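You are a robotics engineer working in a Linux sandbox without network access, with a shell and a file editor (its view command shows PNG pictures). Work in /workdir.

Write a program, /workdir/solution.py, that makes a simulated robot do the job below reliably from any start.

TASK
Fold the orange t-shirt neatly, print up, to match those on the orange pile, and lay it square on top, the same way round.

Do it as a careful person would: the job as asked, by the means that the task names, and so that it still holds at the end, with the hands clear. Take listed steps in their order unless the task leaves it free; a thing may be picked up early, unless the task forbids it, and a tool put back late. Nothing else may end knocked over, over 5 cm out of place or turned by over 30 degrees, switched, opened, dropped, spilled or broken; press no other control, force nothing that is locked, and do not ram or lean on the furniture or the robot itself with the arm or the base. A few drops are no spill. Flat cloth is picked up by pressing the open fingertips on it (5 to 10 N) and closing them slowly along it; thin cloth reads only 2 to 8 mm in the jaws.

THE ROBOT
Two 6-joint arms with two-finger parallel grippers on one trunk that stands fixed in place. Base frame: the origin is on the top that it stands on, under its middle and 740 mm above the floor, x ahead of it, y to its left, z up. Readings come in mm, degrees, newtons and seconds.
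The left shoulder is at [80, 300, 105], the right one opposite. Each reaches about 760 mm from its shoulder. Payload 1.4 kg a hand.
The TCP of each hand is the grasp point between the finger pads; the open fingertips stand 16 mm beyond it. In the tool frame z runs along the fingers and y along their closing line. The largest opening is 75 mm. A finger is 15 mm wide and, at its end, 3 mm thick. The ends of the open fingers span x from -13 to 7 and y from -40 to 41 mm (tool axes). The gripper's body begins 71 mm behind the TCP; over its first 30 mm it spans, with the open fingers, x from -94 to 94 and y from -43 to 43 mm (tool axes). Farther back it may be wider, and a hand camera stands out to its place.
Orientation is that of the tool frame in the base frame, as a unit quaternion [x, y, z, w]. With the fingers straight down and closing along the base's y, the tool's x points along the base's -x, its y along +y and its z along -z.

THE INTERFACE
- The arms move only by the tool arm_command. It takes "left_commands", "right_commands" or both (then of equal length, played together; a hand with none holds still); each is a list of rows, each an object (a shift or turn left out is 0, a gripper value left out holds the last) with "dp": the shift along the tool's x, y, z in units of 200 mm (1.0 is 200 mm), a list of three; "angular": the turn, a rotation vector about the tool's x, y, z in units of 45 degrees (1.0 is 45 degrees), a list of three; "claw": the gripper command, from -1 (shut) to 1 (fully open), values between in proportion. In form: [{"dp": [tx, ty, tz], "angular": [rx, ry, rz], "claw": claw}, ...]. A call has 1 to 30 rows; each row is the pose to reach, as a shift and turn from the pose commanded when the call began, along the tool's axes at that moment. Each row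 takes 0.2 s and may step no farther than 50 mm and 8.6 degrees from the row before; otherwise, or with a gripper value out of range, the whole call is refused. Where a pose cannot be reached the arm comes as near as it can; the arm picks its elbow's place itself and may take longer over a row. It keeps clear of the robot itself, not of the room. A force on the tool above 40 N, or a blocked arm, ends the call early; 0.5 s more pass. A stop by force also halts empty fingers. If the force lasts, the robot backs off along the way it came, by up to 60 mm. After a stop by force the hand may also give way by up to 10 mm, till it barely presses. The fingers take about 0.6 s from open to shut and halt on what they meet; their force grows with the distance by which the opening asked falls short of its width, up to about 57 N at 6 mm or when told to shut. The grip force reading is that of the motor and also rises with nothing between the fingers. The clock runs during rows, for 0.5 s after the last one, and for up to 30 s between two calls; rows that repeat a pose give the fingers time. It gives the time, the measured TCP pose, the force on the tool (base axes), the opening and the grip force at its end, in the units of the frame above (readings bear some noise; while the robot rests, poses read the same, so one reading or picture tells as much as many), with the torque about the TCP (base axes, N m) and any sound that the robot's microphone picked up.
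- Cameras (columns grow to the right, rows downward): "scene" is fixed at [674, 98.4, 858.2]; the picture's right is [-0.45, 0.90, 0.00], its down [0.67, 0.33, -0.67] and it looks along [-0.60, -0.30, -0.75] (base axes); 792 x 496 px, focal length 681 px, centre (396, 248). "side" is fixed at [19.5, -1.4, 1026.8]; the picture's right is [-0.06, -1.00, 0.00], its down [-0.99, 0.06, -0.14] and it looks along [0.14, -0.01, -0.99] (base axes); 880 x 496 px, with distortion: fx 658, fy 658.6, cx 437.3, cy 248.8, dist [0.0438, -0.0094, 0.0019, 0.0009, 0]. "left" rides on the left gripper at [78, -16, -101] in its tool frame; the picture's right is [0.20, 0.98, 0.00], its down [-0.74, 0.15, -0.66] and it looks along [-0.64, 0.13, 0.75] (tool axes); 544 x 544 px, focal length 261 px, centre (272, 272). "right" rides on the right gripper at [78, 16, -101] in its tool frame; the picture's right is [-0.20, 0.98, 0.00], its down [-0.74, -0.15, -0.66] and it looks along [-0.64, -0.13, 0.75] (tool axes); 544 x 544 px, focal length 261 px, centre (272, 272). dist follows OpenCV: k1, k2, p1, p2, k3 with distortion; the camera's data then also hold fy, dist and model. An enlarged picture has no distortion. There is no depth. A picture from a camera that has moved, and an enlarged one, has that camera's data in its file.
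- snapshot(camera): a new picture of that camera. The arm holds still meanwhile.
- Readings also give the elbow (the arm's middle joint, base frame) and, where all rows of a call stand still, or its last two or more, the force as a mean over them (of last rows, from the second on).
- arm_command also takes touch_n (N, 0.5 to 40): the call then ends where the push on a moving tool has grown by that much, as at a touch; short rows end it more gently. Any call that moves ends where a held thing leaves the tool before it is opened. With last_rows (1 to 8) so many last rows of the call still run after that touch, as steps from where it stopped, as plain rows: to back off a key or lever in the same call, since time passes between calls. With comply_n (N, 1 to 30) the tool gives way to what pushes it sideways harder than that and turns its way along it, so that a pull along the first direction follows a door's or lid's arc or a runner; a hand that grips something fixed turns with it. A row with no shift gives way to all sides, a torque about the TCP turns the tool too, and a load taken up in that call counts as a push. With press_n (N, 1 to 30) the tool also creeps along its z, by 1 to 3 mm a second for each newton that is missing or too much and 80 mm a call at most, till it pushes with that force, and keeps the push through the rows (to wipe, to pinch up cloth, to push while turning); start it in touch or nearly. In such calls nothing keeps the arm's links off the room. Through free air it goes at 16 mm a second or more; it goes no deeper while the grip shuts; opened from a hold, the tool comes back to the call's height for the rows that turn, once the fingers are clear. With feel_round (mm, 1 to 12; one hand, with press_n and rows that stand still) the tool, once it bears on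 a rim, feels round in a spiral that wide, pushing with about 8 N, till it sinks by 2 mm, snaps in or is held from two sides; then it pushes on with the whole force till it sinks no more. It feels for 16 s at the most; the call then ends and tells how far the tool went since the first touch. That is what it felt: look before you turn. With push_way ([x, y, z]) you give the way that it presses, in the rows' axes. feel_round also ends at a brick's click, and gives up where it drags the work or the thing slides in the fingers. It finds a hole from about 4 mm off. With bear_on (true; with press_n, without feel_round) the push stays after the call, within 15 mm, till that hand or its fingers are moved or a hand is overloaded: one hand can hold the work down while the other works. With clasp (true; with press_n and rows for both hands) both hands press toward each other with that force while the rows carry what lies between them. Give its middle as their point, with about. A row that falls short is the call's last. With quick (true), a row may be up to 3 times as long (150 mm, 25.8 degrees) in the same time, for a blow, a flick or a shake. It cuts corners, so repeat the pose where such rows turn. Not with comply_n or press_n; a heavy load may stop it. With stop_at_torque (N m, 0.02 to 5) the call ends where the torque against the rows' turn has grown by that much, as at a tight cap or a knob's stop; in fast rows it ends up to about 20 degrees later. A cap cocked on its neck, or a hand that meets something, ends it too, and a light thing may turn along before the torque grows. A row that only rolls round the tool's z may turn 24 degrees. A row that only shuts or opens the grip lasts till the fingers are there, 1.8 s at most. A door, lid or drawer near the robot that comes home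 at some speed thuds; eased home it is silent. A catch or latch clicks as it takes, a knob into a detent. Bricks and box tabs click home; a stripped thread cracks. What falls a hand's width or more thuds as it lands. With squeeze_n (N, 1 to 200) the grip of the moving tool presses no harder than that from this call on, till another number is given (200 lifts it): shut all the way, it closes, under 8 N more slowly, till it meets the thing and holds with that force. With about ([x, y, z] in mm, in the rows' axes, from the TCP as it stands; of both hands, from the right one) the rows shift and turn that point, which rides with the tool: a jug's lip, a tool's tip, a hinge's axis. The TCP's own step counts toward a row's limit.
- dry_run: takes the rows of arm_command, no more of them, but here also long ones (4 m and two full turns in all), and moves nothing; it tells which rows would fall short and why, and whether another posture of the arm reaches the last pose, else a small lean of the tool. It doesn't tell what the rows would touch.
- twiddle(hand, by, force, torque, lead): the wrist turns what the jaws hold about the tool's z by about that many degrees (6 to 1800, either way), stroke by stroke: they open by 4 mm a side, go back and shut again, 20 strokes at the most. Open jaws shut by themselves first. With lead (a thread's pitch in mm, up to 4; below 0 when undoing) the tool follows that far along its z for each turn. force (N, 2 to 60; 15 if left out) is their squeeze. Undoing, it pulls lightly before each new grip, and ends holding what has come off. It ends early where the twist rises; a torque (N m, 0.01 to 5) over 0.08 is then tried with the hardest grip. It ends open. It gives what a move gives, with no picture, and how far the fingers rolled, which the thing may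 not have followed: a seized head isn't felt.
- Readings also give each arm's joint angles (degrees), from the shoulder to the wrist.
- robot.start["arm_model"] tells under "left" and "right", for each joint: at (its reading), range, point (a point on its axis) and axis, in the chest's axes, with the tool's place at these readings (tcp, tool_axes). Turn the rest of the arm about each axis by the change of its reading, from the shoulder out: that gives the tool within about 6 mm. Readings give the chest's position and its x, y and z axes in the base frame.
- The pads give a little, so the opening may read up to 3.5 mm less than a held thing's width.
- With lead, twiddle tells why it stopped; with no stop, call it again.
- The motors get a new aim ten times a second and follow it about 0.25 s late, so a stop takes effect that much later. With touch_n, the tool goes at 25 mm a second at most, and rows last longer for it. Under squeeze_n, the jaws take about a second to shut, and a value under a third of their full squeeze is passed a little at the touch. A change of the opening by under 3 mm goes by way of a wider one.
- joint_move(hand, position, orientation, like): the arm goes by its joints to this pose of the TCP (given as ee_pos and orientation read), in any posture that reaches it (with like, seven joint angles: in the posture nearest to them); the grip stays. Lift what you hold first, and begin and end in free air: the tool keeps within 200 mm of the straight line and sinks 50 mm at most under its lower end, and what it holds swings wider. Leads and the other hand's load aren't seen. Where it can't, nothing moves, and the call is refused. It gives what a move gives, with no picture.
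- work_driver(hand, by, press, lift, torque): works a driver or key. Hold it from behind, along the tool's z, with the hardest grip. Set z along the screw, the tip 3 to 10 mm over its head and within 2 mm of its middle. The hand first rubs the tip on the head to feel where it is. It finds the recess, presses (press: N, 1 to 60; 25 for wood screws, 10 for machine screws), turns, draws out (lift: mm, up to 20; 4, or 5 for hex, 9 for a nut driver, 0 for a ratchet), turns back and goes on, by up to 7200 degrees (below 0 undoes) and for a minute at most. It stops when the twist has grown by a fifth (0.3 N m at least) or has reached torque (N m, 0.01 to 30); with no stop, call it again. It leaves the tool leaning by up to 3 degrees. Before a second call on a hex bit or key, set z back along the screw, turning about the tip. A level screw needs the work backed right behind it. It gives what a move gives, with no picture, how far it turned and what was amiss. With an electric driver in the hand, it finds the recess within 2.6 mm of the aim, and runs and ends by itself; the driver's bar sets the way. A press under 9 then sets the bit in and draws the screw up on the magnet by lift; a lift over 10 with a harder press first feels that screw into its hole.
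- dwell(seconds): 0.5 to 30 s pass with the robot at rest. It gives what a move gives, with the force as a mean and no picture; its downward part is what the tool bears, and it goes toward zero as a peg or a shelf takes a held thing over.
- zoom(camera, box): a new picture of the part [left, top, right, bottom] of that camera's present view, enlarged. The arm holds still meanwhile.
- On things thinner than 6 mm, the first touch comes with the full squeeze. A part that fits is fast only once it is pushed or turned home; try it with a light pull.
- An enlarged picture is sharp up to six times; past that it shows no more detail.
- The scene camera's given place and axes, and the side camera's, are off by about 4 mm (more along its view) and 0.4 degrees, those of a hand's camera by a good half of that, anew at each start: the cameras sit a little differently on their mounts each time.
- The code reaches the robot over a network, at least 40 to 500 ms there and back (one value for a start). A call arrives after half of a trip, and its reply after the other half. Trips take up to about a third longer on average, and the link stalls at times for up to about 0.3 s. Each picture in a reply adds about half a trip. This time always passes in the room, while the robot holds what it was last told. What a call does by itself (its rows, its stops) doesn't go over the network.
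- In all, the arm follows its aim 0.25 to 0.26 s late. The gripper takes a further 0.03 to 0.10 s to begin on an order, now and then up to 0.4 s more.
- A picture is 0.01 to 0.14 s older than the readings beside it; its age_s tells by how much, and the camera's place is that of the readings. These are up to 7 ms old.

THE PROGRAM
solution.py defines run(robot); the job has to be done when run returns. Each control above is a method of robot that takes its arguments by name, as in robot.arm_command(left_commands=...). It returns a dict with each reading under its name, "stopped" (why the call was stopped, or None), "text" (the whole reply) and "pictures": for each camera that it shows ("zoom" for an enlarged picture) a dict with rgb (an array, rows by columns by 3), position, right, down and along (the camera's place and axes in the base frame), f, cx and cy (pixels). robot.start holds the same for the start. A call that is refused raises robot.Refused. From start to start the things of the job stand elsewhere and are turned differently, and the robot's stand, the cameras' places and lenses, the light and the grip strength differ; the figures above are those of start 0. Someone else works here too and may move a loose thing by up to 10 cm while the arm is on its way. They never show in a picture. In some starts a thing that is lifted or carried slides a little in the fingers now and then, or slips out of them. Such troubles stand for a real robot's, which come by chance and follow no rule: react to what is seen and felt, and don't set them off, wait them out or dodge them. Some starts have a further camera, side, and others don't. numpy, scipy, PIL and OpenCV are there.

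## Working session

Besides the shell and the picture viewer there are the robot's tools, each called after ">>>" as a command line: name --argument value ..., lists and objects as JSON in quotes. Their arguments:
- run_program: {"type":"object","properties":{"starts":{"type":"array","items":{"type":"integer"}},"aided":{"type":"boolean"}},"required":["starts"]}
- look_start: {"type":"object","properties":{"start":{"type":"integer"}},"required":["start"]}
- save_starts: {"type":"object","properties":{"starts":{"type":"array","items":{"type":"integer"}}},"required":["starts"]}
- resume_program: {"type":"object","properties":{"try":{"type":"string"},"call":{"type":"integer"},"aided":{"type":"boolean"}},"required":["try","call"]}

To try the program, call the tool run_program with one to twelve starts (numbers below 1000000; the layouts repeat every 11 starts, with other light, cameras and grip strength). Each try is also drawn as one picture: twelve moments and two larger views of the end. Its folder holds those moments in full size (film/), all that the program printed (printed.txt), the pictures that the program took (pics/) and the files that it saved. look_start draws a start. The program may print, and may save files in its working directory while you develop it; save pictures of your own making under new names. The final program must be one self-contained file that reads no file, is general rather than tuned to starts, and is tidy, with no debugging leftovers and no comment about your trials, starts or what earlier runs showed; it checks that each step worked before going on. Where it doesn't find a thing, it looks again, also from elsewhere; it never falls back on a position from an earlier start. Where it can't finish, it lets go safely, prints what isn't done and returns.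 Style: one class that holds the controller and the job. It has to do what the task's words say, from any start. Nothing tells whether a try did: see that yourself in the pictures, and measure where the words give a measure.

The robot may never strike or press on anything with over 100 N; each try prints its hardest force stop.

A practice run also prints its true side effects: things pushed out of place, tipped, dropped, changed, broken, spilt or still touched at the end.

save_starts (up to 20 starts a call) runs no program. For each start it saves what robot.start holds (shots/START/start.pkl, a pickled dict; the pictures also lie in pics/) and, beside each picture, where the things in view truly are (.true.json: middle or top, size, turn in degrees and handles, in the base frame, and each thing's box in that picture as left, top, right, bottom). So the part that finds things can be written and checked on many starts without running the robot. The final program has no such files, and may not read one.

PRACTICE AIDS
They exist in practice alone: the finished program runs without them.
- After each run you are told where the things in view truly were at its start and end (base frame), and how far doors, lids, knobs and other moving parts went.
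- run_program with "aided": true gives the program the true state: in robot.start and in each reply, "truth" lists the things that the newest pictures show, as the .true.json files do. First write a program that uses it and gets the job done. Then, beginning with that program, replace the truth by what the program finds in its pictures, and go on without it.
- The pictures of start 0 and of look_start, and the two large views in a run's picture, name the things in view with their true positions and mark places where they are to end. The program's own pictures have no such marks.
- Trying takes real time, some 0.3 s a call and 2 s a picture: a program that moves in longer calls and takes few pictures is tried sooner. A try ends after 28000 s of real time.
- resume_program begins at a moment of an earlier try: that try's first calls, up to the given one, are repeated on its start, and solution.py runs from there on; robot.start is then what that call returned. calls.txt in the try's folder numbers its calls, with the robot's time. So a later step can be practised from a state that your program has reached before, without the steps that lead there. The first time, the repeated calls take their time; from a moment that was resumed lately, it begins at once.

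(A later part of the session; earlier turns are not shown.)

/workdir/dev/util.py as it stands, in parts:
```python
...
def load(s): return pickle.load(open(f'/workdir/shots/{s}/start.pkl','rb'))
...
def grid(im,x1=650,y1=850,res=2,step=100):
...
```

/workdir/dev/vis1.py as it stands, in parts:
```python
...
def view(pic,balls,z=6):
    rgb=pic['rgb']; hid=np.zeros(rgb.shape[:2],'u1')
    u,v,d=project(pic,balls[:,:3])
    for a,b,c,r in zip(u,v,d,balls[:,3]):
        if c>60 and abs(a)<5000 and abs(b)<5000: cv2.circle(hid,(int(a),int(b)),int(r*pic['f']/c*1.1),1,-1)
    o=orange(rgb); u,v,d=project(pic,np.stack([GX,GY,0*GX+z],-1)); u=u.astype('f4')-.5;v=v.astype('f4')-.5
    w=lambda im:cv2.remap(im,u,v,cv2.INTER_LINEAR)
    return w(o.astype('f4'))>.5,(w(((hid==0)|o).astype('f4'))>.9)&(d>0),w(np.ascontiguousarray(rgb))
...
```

View /workdir/v/m.jpg

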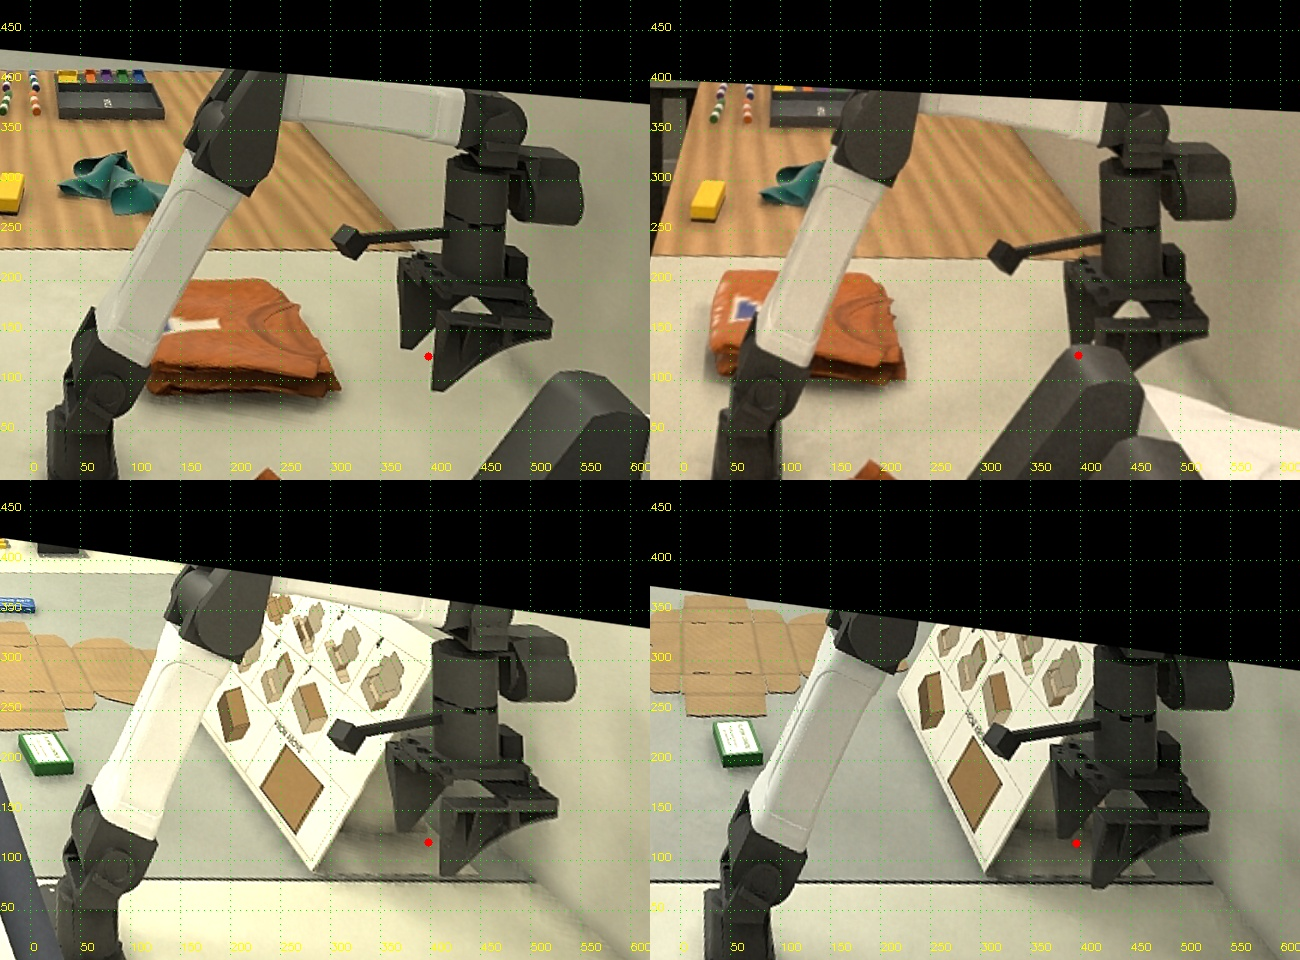

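View /workdir/v/m2.jpg

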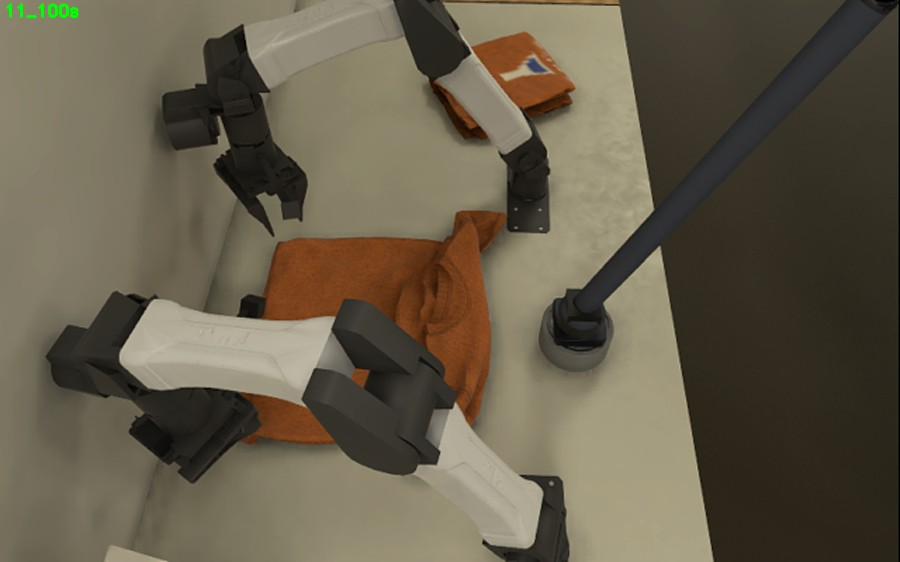

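```bash
mkdir -p /workdir/src; cd /workdir/src; cat > a_head.py <<'E'
"""Fold the orange t-shirt like those on its pile and lay it square on top.

Lengths are in mm and angles in degrees, in the robot's base frame.
"""
import cv2
import numpy as np
from scipy import ndimage, optimize
from scipy.spatial.distance import cdist
from scipy.spatial.transform import Rotation, Slerp

HANDS = ('left', 'right')
SIDE = {'left': 1, 'right': -1}
OTHER = {'left': 'right', 'right': 'left'}
BASE = {hand: np.array([60., 300 * SIDE[hand], 105]) for hand in HANDS}
UP = np.array([0., 0, 1])
UPPER_ARM, FOREARM, WRIST, ELBOW_BEND = 264.1, 252.2, 74.2, 13.75
JOINT_LOW = np.array([-145, -84, 44, -85, -85, -115])
JOINT_HIGH = np.array([145, 114, 171, 85, 85, 115])
JAW = 45

# The top view: a map of the table with x upward and y to the left.
CELL = 2.
MAP_X, MAP_Y = np.meshgrid(np.arange(680, -200, -CELL), np.arange(860, -860, -CELL), indexing='ij')

# Half the shirt's pattern, as (across from its middle, down from the top of the collar).
COLLAR, SHOULDER, SLEEVE_TIP, CUFF, ARMPIT, HEM = map(np.array, (
    (52., 0), (148., 45), (260., 135), (199., 218), (166., 196), (166., 474)))
PATTERN = np.array([(0, 13), (30, 10), COLLAR, (60, 12), SHOULDER, (206, 85),
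                    SLEEVE_TIP, CUFF, ARMPIT, HEM, (0, HEM[1])])
FOLDED_WIDTH, FOLDED_LENGTH = 215., 244.


def wrap(angle, period=360):
    return (angle + period / 2) % period - period / 2


def unit(vector):
    return vector / max(np.linalg.norm(vector), 1e-9)


def heading(vector):
    return np.degrees(np.arctan2(vector[..., 1], vector[..., 0]))


def towards(angle):
    return np.stack([np.cos(np.radians(angle)), np.sin(np.radians(angle))], -1)


def resample(line, step):
    """Points at even steps along a polyline."""
    along = np.r_[0, np.cumsum(np.linalg.norm(np.diff(line, axis=0), axis=1))]
    at = np.arange(0, along[-1], step)
    return np.stack([np.interp(at, along, line[:, k]) for k in range(line.shape[1])], 1)


def tool_axes(yaw, lean):
    """Tool frames: fingers down, back of the hand to `yaw`, then tipped towards the vector `lean`."""
    yaw, lean = np.radians(yaw), np.radians(lean)
    tip = Rotation.from_rotvec(np.c_[lean[:, 1], -lean[:, 0], 0 * yaw])
    return (tip * Rotation.from_rotvec(yaw[:, None] * UP)).as_matrix() @ np.diag([-1., 1, -1])


def solve_arm(hand, at, axes):
    """For tool poses: whether the joints allow each, and balls (x, y, z, radius) that cover the arm."""
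    def dot(a, b):
        return (a * b).sum(-1)

    def on_tool(*point):
        return at + axes @ np.array(point, float)

    wrist = on_tool(-44, 0, -166)
    swing = heading(wrist - BASE[hand])
    out = np.c_[towards(swing), 0 * swing]
    across = np.cross(UP, out)
    fingers = axes[:, :, 2]
    pitch = np.arctan2(dot(fingers, out), -fingers[:, 2])
    front = out * np.cos(pitch)[:, None] + UP * np.sin(pitch)[:, None]
    knuckle = wrist + WRIST * np.cross(front, across)
    shoulder = BASE[hand] + 20 * out
    far, high = dot(knuckle - shoulder, out), (knuckle - shoulder)[:, 2]
    cosine = (far ** 2 + high ** 2 - UPPER_ARM ** 2 - FOREARM ** 2) / (2 * UPPER_ARM * FOREARM)
    bend = np.arccos(np.clip(cosine, -1, 1))
    lift = np.arctan2(far, high) - np.arctan2(FOREARM * np.sin(bend), UPPER_ARM + FOREARM * np.cos(bend))
    roll = np.arctan2(dot(np.cross(-front, axes[:, :, 0]), fingers), dot(-front, axes[:, :, 0]))
    joints = np.c_[swing, np.degrees(lift), np.degrees(bend) + ELBOW_BEND,
                   wrap(180 - np.degrees(pitch + lift + bend) - ELBOW_BEND),
                   np.degrees(np.arcsin(np.clip(dot(fingers, across), -1, 1))), np.degrees(roll)]
    allowed = ((joints > JOINT_LOW) & (joints < JOINT_HIGH)).all(1)
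    elbow = shoulder + UPPER_ARM * (out * np.sin(lift)[:, None] + UP * np.cos(lift)[:, None])
    parts = [(shoulder, elbow, 5, 42), (elbow, knuckle, 6, 42), (wrist, wrist + 75 * front, 2, 35),
             (wrist, on_tool(-44, 0, -105), 2, 36),
             (on_tool(-75, -28, -80), on_tool(-75, 28, -80), 2, 22),
             (on_tool(-10, -28, -65), on_tool(-10, 28, -65), 2, 22),
             (on_tool(25, 0, -110), on_tool(80, -16 * SIDE[hand], -101), 2, 20),
             (on_tool(-12, 0, -25), on_tool(-3, 0, 5), 2, 18)]
    balls = [np.c_[a + (b - a) * k, np.full(len(at), radius)]
             for a, b, count, radius in parts for k in np.linspace(0, 1, count)]
    return allowed, np.stack(balls, 1)


class ShirtFolder:
    """The arms' controller, the cameras' reading and the job."""

    def __init__(self, robot):
        self.robot = robot
        self.state = robot.start
        self.cameras = [name for name in ('side', 'scene') if name in robot.start['pictures']]
        self.sent = {hand: self.pose(hand) for hand in HANDS}
        self.aim = {hand: np.r_[self.pose(hand)[0], 0, 0, 0, 75] for hand in HANDS}
        self.wall = self.edge = 540.
        self.rest_joints = None

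E
cat > b_motion.py <<'E'
    # ------------------------------------------------------------------ moving

    def pose(self, hand):
        return (np.array(self.state[hand + '_ee_pos'], float),
                Rotation.from_quat(self.state[hand + '_orientation']).as_matrix())

    def free(self, hand, at, axes):
        """Which tool poses are in reach and clear of the wall, the camera pole and the arm's own foot."""
        allowed, balls = solve_arm(hand, at, axes)
        x, y, z, radius = np.moveaxis(balls, -1, 0)
        foot = np.hypot(x - BASE[hand][0], y - BASE[hand][1]) - radius
        return (allowed & ((x + radius).max(1) < self.wall - 14) & ((np.hypot(x, y) - radius).min(1) > 32)
                & (foot[:, -8:].min(1) > 52))

    def postures(self, hand, aims):
        """Tool frames for aims (x, y, z, yaw, lean x, lean y, jaw), each tipped no more than it must be."""
        tips = np.r_[np.arange(0, 130, 1.5), np.arange(-1.5, -40, -1.5)]
        every = np.repeat(aims, len(tips), 0)
        lean = every[:, 4:6] + np.tile(tips, len(aims))[:, None] * towards(heading(every - np.r_[BASE[hand], 0, 0, 0, 0]))
        axes = tool_axes(every[:, 3], lean)
        good = self.free(hand, every[:, :3], axes).reshape(len(aims), -1)
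        if not good.any(1).all():
            raise RuntimeError(f'the {hand} hand cannot reach {np.round(aims[np.argmin(good.any(1))])}')
        least = np.argmin(np.where(good, np.abs(tips), np.inf), 1)
        return axes.reshape(len(aims), -1, 3, 3)[np.arange(len(aims)), least]

    def plan(self, legs, step=48, turn=8.3):
        """Poses, row by row, for straight legs. A leg gives each hand its new at, yaw, lean or jaw."""
        hands = [hand for hand in HANDS if any(hand in leg for leg in legs)]
        aim = {hand: self.aim[hand] for hand in hands}
        path = {hand: [(*self.sent[hand], 0)] for hand in hands}
        knots = np.linspace(0, 1, 13)
        for leg in legs:
            lines, cost = {}, np.zeros(len(knots) - 1)
            for hand in hands:
                goal, end = leg.get(hand, {}), aim[hand].copy()
                end[:3] = goal.get('at', end[:3] + goal.get('by', 0))
                end[3] = goal.get('yaw', end[3])
                end[4:6] = goal.get('lean', end[4:6])
                end[6] = goal.get('jaw', end[6])
                aims = aim[hand] + knots[:, None] * (end - aim[hand])
                frames = Rotation.from_matrix(self.postures(hand, aims))
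                offset = (Rotation.from_matrix(path[hand][-1][1]) * frames[0].inv()).as_rotvec()
                frames = Rotation.from_rotvec((1 - knots)[:, None] * offset) * frames
                cost = np.maximum(cost, np.degrees((frames[:-1].inv() * frames[1:]).magnitude()) / turn)
                cost = np.maximum(cost, np.linalg.norm(aims[1, :3] - aims[0, :3]) / leg.get('step', step))
                lines[hand] = aim[hand], end, Slerp(knots, frames)
                aim[hand] = end
            spent = np.r_[0, np.cumsum(cost + 1e-6)]
            count = max(int(np.ceil(spent[-1] - 1e-3)), leg.get('rows', 1))
            for share in np.interp(np.arange(1, count + 1) / count * spent[-1], spent, knots):
                for hand, (begin, end, frames) in lines.items():
                    now = begin + share * (end - begin)
                    path[hand].append((now[:3], frames(share).as_matrix(), now[6] if leg.get('slowly') else end[6]))
        return {hand: rows[1:] for hand, rows in path.items()}, aim

    def commands(self, path):
        """Poses as rows relative to the poses last commanded."""
        rows = {}
        for hand, poses in path.items():
            at, axes = self.sent[hand]
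            rows[hand + '_commands'] = [
                {'dp': (axes.T @ (to - at) / 200).tolist(),
                 'angular': (np.degrees(Rotation.from_matrix(axes.T @ frame).as_rotvec()) / 45).tolist(),
                 'claw': float(jaw / 37.5 - 1)} for to, frame, jaw in poses]
        return rows

    def move(self, *legs, quick=False):
        """Play the legs; raises RuntimeError where the arms did not get to the end."""
        path, aim = self.plan(legs, 140, 25) if quick else self.plan(legs)
        for first in range(0, len(next(iter(path.values()))), 30):
            part = {hand: poses[first:first + 30] for hand, poses in path.items()}
            self.state = self.robot.arm_command(**self.commands(part), **({'quick': True} if quick else {}))
            self.sent.update({hand: poses[-1][:2] for hand, poses in part.items()})
            lag = max(np.linalg.norm(self.pose(hand)[0] - self.sent[hand][0]) for hand in part)
            if self.state['stopped'] or 'out of reach' in self.state['text'] or lag > 60:
                self.adopt_readings()
                raise RuntimeError(f"a move ended early ({self.state['stopped'] or 'it fell short'})")
        self.aim.update(aim)

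    def adopt_readings(self):
        """Take the measured poses for the commanded ones, as after a stop."""
        for hand in HANDS:
            at, axes = self.sent[hand] = self.pose(hand)
            yaw = self.outward(hand, at)
            self.aim[hand] = np.r_[at, yaw, 0, 0, self.aim[hand][6]]

    def passable(self, *legs):
        """Whether the arms could play these legs without meeting each other."""
        try:
            path, _ = self.plan(legs)
        except RuntimeError:
            return False
        rows = len(next(iter(path.values())))
        some = np.unique(np.linspace(0, rows - 1, 30).round().astype(int))
        reply = self.robot.dry_run(**self.commands({hand: [poses[k] for k in some] for hand, poses in path.items()}))
        return 'short' not in reply['text']

    @staticmethod
    def outward(hand, at):
        return heading(np.asarray(at[:2]) - BASE[hand][:2])

    def resting(self, hand):
        """A place from where the arm hides little of the table."""
        at = [320, 345 * SIDE[hand], 360]
        return {'at': at, 'yaw': self.outward(hand, at), 'lean': 0, 'jaw': JAW}

    def release(self, hands=HANDS):
        """Open the fingers, draw them up out of the cloth and go to rest."""
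        self.move({**{hand: {'by': UP, 'jaw': JAW} for hand in hands}, 'rows': 3},
                  {hand: {'by': 80 * UP} for hand in hands},
                  {hand: self.resting(hand) for hand in hands})

    def recover(self):
        """Set down what is held, open both hands and bring them to rest by their joints."""
        holding = [hand for hand in HANDS if self.aim[hand][6] < 10 and self.aim[hand][2] > 150]
        down = {hand: {'at': [300, 140 * SIDE[hand], 130], 'yaw': -35 * SIDE[hand], 'lean': 0} for hand in holding}
        for legs in ([down] if down else [], [{**{hand: {'jaw': JAW} for hand in HANDS}, 'rows': 3}],
                     [{hand: {'by': max(200 - self.aim[hand][2], 0) * UP} for hand in HANDS}]):
            try:
                if legs:
                    self.move(*legs)
            except RuntimeError:
                pass
        for hand in sorted(HANDS, key=lambda h: -SIDE[h] * self.aim[h][1]):
            rest = self.resting(hand)
            aim = np.r_[rest['at'], rest['yaw'], 0, 0, JAW]
            axes = self.postures(hand, aim[None])[0]
            self.state = self.robot.joint_move(hand=hand, position=rest['at'], like=self.rest_joints[hand],
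                                               orientation=Rotation.from_matrix(axes).as_quat().tolist())
            self.aim[hand], self.sent[hand] = aim, (aim[:3], axes)

    # ---------------------------------------------------------------- pinching

    def pinch_pose(self, hand, spot, inward, height=0):
        """The best way to set both fingertips at `spot`, closing across the direction `inward`.

        Gives its cost and the hand's goal, or None where there is no way.
        """
        back, skew, tip = (grid.ravel() for grid in np.meshgrid(
            [180, 0], np.arange(-60, 61, 5.), np.arange(-25, 41, 2.5), indexing='ij'))
        outward = self.outward(hand, spot)
        yaw = outward + wrap(inward + back + skew - outward)
        lean = tip[:, None] * towards(yaw)
        axes = tool_axes(yaw, lean)
        at = np.r_[spot, 0] - 16 * axes[:, :, 2] * [1, 1, 0]
        good = np.ones(len(yaw), bool)
        for z in (5, 85):
            good &= self.free(hand, at + (height + z) * UP, axes)
        good &= np.abs(yaw - outward) < 112
        if not good.any():
            return None
        cost = np.where(good, (skew / 25) ** 2 + np.abs(tip) / 30 + (back == 0) * .6, np.inf)
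        k = np.argmin(cost)
        return cost[k], {'at': at[k] + (height + 70) * UP, 'yaw': yaw[k], 'lean': lean[k], 'jaw': JAW}

    def approach(self, goals):
        """Legs that bring open hands from above to their goals."""
        return ({hand: {**goal, 'at': goal['at'] + 70 * UP} for hand, goal in goals.items()}, goals)

    def pinch(self, goals, height=0, lift=60):
        """Press the open fingertips on the cloth, close them slowly along it and lift a little."""
        self.move(*self.approach(goals))
        low = {}
        for hand, goal in goals.items():
            spot = goal['at'][:2] - .7 * (self.pose(hand)[0] - self.sent[hand][0])[:2]
            give = (np.sum((spot - BASE[hand][:2]) ** 2) + 230 ** 2) / 1e4
            low[hand] = np.r_[spot, height + 20 - give]

        def leg(rise, **more):
            jaw = {'jaw': more.pop('jaw')} if 'jaw' in more else {}
            return {**{hand: {'at': at + rise * UP, **jaw} for hand, at in low.items()}, **more}

        def level(z):
            return {hand: {'at': np.r_[at[:2], height + z]} for hand, at in low.items()}

        self.move(level(28), leg(2, step=15), leg(1.6), leg(.6, jaw=0, rows=5, slowly=True), leg(0, rows=3),
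                  {**level(lift), 'step': 30})
        return all(self.holds(hand) for hand in goals)

    def holds(self, hand):
        return self.aim[hand][6] < 10 and self.state[hand + '_grip_width'] > .8

    def pinch_options(self, first, second):
        """Ways for the two hands to pinch two (spot, inward) grips, best first: (goals, the first's hand)."""
        options = []
        for hand in HANDS:
            found = {hand: self.pinch_pose(hand, *first), OTHER[hand]: self.pinch_pose(OTHER[hand], *second)}
            if None in found.values():
                continue
            goals = {h: goal for h, (_, goal) in found.items()}
            left, right = (solve_arm(h, goals[h]['at'][None], tool_axes(
                np.array([goals[h]['yaw']]), goals[h]['lean'][None]))[1][0] for h in HANDS)
            gap = (cdist(left[:, :3], right[:, :3]) - left[:, 3:] - right[:, 3]).min()
            if gap > 10:
                options.append((sum(cost for cost, _ in found.values()) + 30 / gap, goals, hand))
        return [option[1:] for option in sorted(options, key=lambda option: option[0])]

E
cat > c_vision.py <<'E'
    # ----------------------------------------------------------------- looking

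    @staticmethod
    def project(picture, points):
        """Column, row and depth of base-frame points in a picture."""
        ray = points - np.asarray(picture['position'])
        depth = ray @ np.asarray(picture['along'])
        x, y = (ray @ np.asarray(picture[axis]) / np.maximum(depth, 1) for axis in ('right', 'down'))
        if picture.get('dist') is not None:
            k1, k2, p1, p2, k3 = picture['dist']
            r = np.minimum(x * x + y * y, 3)
            gain = 1 + k1 * r + k2 * r ** 2 + k3 * r ** 3
            x, y = (x * gain + 2 * p1 * x * y + p2 * (r + 2 * x * x),
                    y * gain + p1 * (r + 2 * y * y) + 2 * p2 * x * y)
        return picture['cx'] + picture['f'] * x, picture['cy'] + picture.get('fy', picture['f']) * y, depth

    @staticmethod
    def orange(rgb):
        shade = np.log(cv2.GaussianBlur(rgb.astype('f4'), (0, 0), .7) + 4)
        return (shade[..., 0] - shade[..., 1] > .33) & (shade[..., 1] - shade[..., 2] > .3)

    def top_view(self, picture, height):
        """A picture laid on the map at a height: what is orange, what is in sight, and its colours."""
        rgb = np.ascontiguousarray(picture['rgb'])
        arms = [solve_arm(hand, *(part[None] for part in self.pose(hand)))[1][0] for hand in HANDS]
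        posts = [np.c_[np.linspace([x, y, 0], [x, y, top], 40), np.full(40, radius)]
                 for x, y, top, radius in ((0, 0, 950, 18), (60, 300, 105, 36), (60, -300, 105, 36))]
        balls = np.vstack(arms + posts)
        hidden = np.zeros(rgb.shape[:2], 'u1')
        for column, row, depth, radius in zip(*self.project(picture, balls[:, :3]), balls[:, 3]):
            if depth > 60 and max(abs(column), abs(row)) < 5000:
                cv2.circle(hidden, (int(column), int(row)), int((radius + 14) * picture['f'] / depth), 1, -1)
        cloth = self.orange(rgb)
        column, row, depth = self.project(picture, np.dstack([MAP_X, MAP_Y, np.full_like(MAP_X, height)]))

        def onto_map(image):
            return cv2.remap(image, column.astype('f4') - .5, row.astype('f4') - .5, cv2.INTER_LINEAR)

        seen = (onto_map(((hidden == 0) | cloth).astype('f4')) > .9) & (depth > 0)
        return (onto_map(cloth.astype('f4')) > .5) & seen, seen, onto_map(rgb)

    def snapshot(self, camera):
        return self.robot.snapshot(camera=camera)['pictures'][camera]

    def look(self, height=5):
        """The shirt as the fixed cameras see it: its mask, outline, print, and where the table is in sight."""
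        cloth, seen = np.zeros((2,) + MAP_X.shape, bool)
        rgb = np.zeros(MAP_X.shape + (3,), 'u1')
        for camera in self.cameras:
            orange, visible, colours = self.top_view(self.snapshot(camera), height)
            new = visible & ~seen
            cloth[new], rgb[new] = orange[new], colours[new]
            seen |= visible
        cloth &= np.abs(MAP_Y) < 360
        labels, count = ndimage.label(ndimage.binary_fill_holes(ndimage.binary_closing(cloth, iterations=2)))
        if not count:
            raise RuntimeError('the shirt is not in sight')
        mask = labels == 1 + np.argmax(np.bincount(labels.ravel())[1:])
        border = max(cv2.findContours(mask.astype('u1'), cv2.RETR_EXTERNAL, cv2.CHAIN_APPROX_NONE)[0], key=len)[:, 0]
        border = np.c_[MAP_X[border[:, 1], 0], MAP_Y[0, border[:, 0]]]
        outline = resample(ndimage.gaussian_filter1d(border, 1.2, axis=0, mode='wrap'), 4)
        printed = ndimage.binary_erosion(mask, iterations=4) & ~cloth & seen & (rgb[..., 2] > 1.8 * np.median(rgb[cloth][:, 2]))
        return {'mask': mask, 'seen': seen, 'rgb': rgb, 'outline': outline, 'print': printed,
                'points': np.c_[MAP_X[mask], MAP_Y[mask]]}

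    def survey_table(self):
        """Find how far the table goes, and whether a wall or a drop ends it."""
        found = []
        for camera in self.cameras:
            orange, seen, rgb = self.top_view(self.snapshot(camera), 0)
            shade = np.ma.array(np.log(rgb.mean(2) + 4), mask=orange | ~seen | (np.abs(MAP_Y) > 300))
            change = np.abs(shade[:-4] - shade[2:-2]) + np.abs(shade[4:] - shade[2:-2])
            strength = np.ma.median(change, 1).filled(0) * (change.count(1) > 40) * (MAP_X[2:-2, 0] > 380)
            row = np.argmax(strength) + 2
            if strength.max() > .09 and row > 6:
                beyond, before = np.ma.median(shade[max(row - 20, 0):row - 3]), np.ma.median(shade[row + 30:row + 50])
                found.append((MAP_X[row, 0], bool(beyond - before < -.5)))
        if found:
            self.edge, drop = found[0]
            self.wall = np.inf if drop else self.edge

    @staticmethod
    def sample(image, points, order=1):
        """Values of a map at table points."""
        cells = [(MAP_X[0, 0] - points[..., 0]) / CELL, (MAP_Y[0, 0] - points[..., 1]) / CELL]
        return ndimage.map_coordinates(image.astype('f4'), cells, order=order, mode='nearest')

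    @staticmethod
    def match(outline, shape):
        """Where a piece of the pattern fits the outline best: (error, index, direction, its placing)."""
        chain = resample(shape, 4)
        centre = chain.mean(0)
        best = (np.inf,)
        for direction in (1, -1):
            index = (np.arange(len(outline))[:, None] + direction * np.arange(len(chain))) % len(outline)
            pieces = outline[index] @ [1, 1j]
            middle = pieces.mean(1, keepdims=True)
            flip = np.array([1, -1j * direction])
            model = (chain - centre) @ flip
            turn = np.exp(1j * np.angle((pieces - middle) @ model.conj()))[:, None]
            error = np.sqrt(np.mean(np.abs(pieces - middle - turn * model) ** 2, 1))
            k = np.argmin(error)
            if error[k] < best[0]:
                best = error[k], index[k], direction, (middle[k, 0], turn[k, 0], flip)
        middle, turn, flip = best[3]

        def place(point):
            z = middle + turn * ((point - centre) @ flip)
            return np.array([z.real, z.imag])

        return best[0], best[1], best[2], place

    @staticmethod
    def bends(outline, span=6):
        """How sharply the outline turns at each point; corners are positive, notches negative."""
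        ahead, behind = np.roll(outline, -span, 0) - outline, outline - np.roll(outline, span, 0)
        return wrap(heading(ahead) - heading(behind))

    def corner_near(self, view, spot, within=30):
        """The sharpest corner of the outline near a spot, or the spot itself."""
        outline = view['outline']
        distance = np.linalg.norm(outline - spot, axis=1)
        score = np.where(distance < within, self.bends(outline) - distance / 2, -np.inf)
        return outline[np.argmax(score)] if score.max() > 25 else spot

    def grip_at(self, view, tip, depth=18):
        """A grip on a tip of the cloth: (spot, direction into the cloth), kept on the table and off the wall."""
        points = view['points']
        distance = np.linalg.norm(points - tip, axis=1)
        inward = unit(points[distance < distance.min() + 45].mean(0) - tip)
        spot = tip + depth * inward
        spot[0] = min(spot[0], self.edge - 12, self.wall - 56)
        return spot, heading(inward)

    def find_sleeve(self, view):
        """A sleeve that lies free: its tip, and the hem corner that its side leads to (or None)."""
        outline, best = view['outline'], (np.inf,)
        for opening in (1, .85, .7):
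            cuff = SLEEVE_TIP + opening * (CUFF - SLEEVE_TIP)
            armpit = cuff + ARMPIT - CUFF
            shape = np.array([SHOULDER, PATTERN[5], SLEEVE_TIP, cuff, armpit, armpit + [0, 45]])
            error, index, direction, place = self.match(outline, shape)
            if error < best[0]:
                best = error, index, direction, place(SLEEVE_TIP), place(armpit), place(armpit + [0, 100])
        error, index, direction, tip, armpit, below = best
        if error > 7.5:
            return None
        bends, corner = self.bends(outline), None
        side = (index[-1] + direction * np.arange(75)) % len(outline)
        sharp = [k for k in side if bends[k] > 50 and bends[k] == bends[np.arange(k - 5, k + 6) % len(outline)].max()]
        if sharp and 225 < np.linalg.norm(outline[sharp[0]] - armpit) < 315:
            corner = outline[sharp[0]]
        return self.corner_near(view, tip), corner

    def find_hem(self, view):
        """Both hem corners, where the hem lies free at its full length."""
        best = (np.inf,)
        for half in (HEM[0], HEM[0] - 12):
            shape = np.array([[half, 360], [half, HEM[1]], [-half, HEM[1]], [-half, 360]])
            error, _, _, place = self.match(view['outline'], shape)
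            if error < best[0]:
                best = error, place(shape[1]), place(shape[2])
        return [self.corner_near(view, corner) for corner in best[1:]] if best[0] < 11 else None

    @staticmethod
    def on_table(lie, points):
        """Pattern points on the table, for a shirt with its collar at lie[:2], turned by lie[2], hem to side lie[3]."""
        points = np.asarray(points, float)
        across = towards(-lie[2] * lie[3])
        down = lie[3] * np.array([-across[1], across[0]])
        return lie[:2] + points[..., :1] * across + points[..., 1:] * down

    def fit_pattern(self, view, guess):
        """Fit the pattern's far side and ends to the shirt: its lie, and the misfit of the body and of the sleeve."""
        rim = resample(np.vstack([[(-80, 22), (-60, 12), (-52, 0), (-30, 10)], PATTERN, [(-70, HEM[1])]]), 6)
        mask = view['mask']
        distance = CELL * (ndimage.distance_transform_edt(~mask) - ndimage.distance_transform_edt(mask))
        clear = ndimage.binary_erosion(view['seen'], iterations=4) & (MAP_X < self.edge - 8)
        sleeve = (rim[:, 0] > 150) & (rim[:, 1] < 235)
        lie = np.array(guess, float)
        for scale in (25, 10, 5):
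            used = self.sample(clear, self.on_table(lie, rim), 0) > 0

            def misfit(place):
                points = self.on_table(np.r_[place, lie[3]], rim[used])
                return self.sample(distance, points) * np.where(sleeve[used], .4, 1)

            if used.sum() < 60:
                return lie, np.inf, np.inf
            lie[:3] = optimize.least_squares(misfit, lie[:3], loss='cauchy', f_scale=scale,
                                             x_scale=[1, 1, .2], diff_step=None).x
        error = np.abs(self.sample(distance, self.on_table(lie, rim)))
        return lie, np.percentile(error[used & ~sleeve], 97), np.percentile(np.r_[0, error[used & sleeve]], 90)

E
cat > /tmp/t5.py <<'E'
import pickle,glob,sys
src=''.join(open('/workdir/src/'+f).read() for f in ('a_head.py','b_motion.py','c_vision.py')); exec(src)
F=ShirtFolder.__new__(ShirtFolder); F.wall=F.edge=600
ims=[]
px=lambda p:(int((860-p[1])/2),int((680-p[0])/2))
for f in sorted(glob.glob('/workdir/runs/007_start*/s*.pkl'),key=lambda f:(int(f.split('start')[1].split('/')[0]),f)):
    s=pickle.load(open(f,'rb'))
    if s['extra'] is None: continue
    mask=np.pad(s['m'],((10,0),(0,0))); rgb=np.pad(s['rgb'],((10,0),(0,0),(0,0)))
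    b=max(cv2.findContours(mask.astype('u1'),cv2.RETR_EXTERNAL,cv2.CHAIN_APPROX_NONE)[0],key=len)[:,0]; b=np.c_[MAP_X[b[:,1],0],MAP_Y[0,b[:,0]]]
    v=dict(mask=mask,outline=resample(ndimage.gaussian_filter1d(b,1.2,axis=0,mode='wrap'),4),points=np.c_[MAP_X[mask],MAP_Y[mask]],seen=np.pad(s['known'],((10,0),(0,0))))
    im=np.ascontiguousarray(rgb[...,::-1]).astype('u1'); E=[]
    for op in (1,.85,.7):
        c=SLEEVE_TIP+op*(CUFF-SLEEVE_TIP); a=c+ARMPIT-CUFF
        E.append(F.match(v['outline'],np.array([SHOULDER,PATTERN[5],SLEEVE_TIP,c,a,a+[0,45]])))
    e=min(E,key=lambda e:e[0]); 
    for p in v['outline'][e[1]]: cv2.circle(im,px(p),1,(0,255,0),-1)
    eh=F.match(v['outline'],np.array([[166,360],[166,474],[-166,474],[-166,360.]]))[0]
    r=F.find_sleeve(v); h=F.find_hem(v)
    for p in (r or []):
        if p is not None: cv2.circle(im,px(p),6,(255,255,0),2)
    for p in (h or []): cv2.circle(im,px(p),6,(255,0,255),2)
    im=im[40:330,260:600].copy(); cv2.putText(im,'%s s%.1f h%.1f b%.0f'%(f.split('start')[1][:-4],e[0],eh,F.bends(v['outline']).sum()/6),(3,15),0,.5,(0,255,255),1); ims.append(im)
while len(ims)%6: ims.append(0*im)
cv2.imwrite('/workdir/v/m.jpg',cv2.resize(np.vstack([np.hstack(ims[i:i+6]) for i in range(0,len(ims),6)]),None,fx=.85,fy=.85,interpolation=cv2.INTER_AREA))
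E
python3 /tmp/t5.py
```

```text
(no output)
```

View /workdir/v/m.jpg

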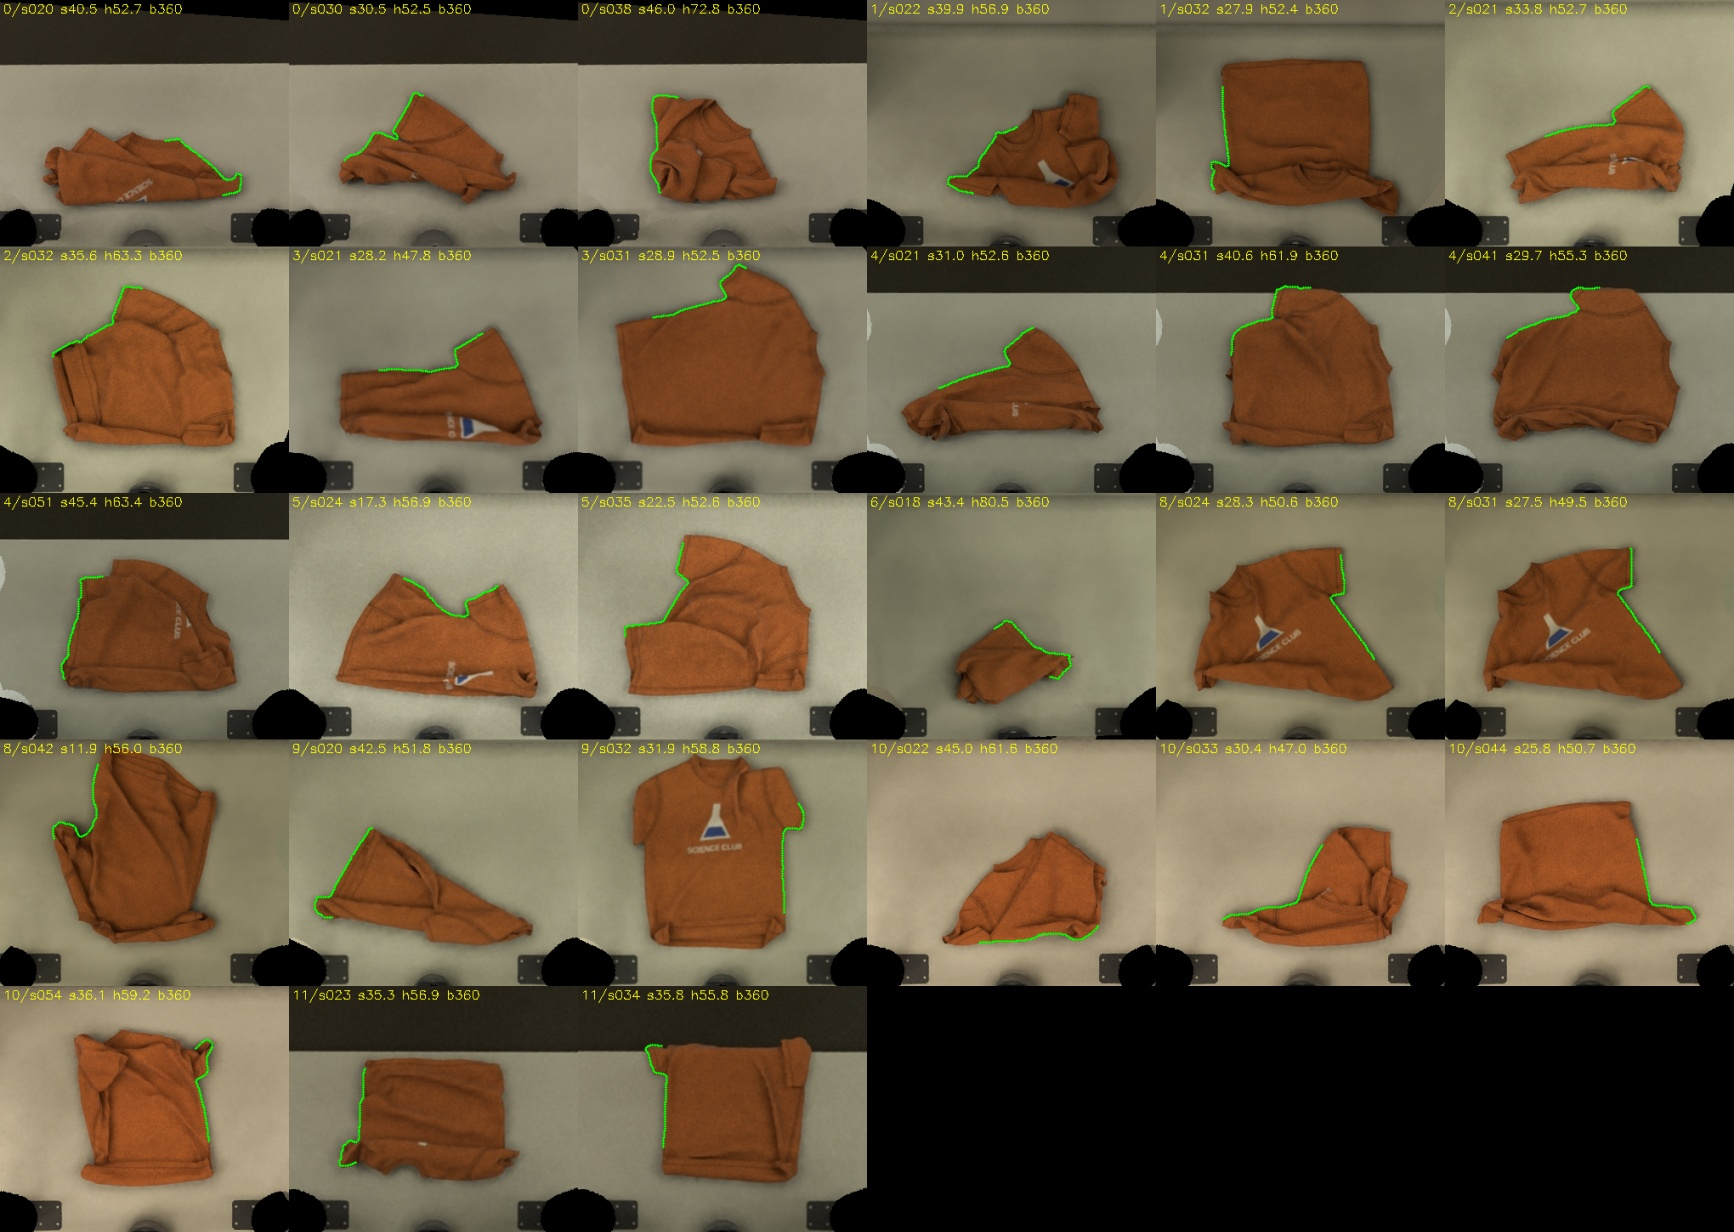

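```bash
cd /workdir; sed -i 's/flip = np.array(\[1, -1j \* direction\])/flip = np.array([1, 1j * direction])/' src/c_vision.py; sed -i 's/fx=.85,fy=.85/fx=.75,fy=.75/' /tmp/t5.py; python3 /tmp/t5.py
```

```text
(no output)
```

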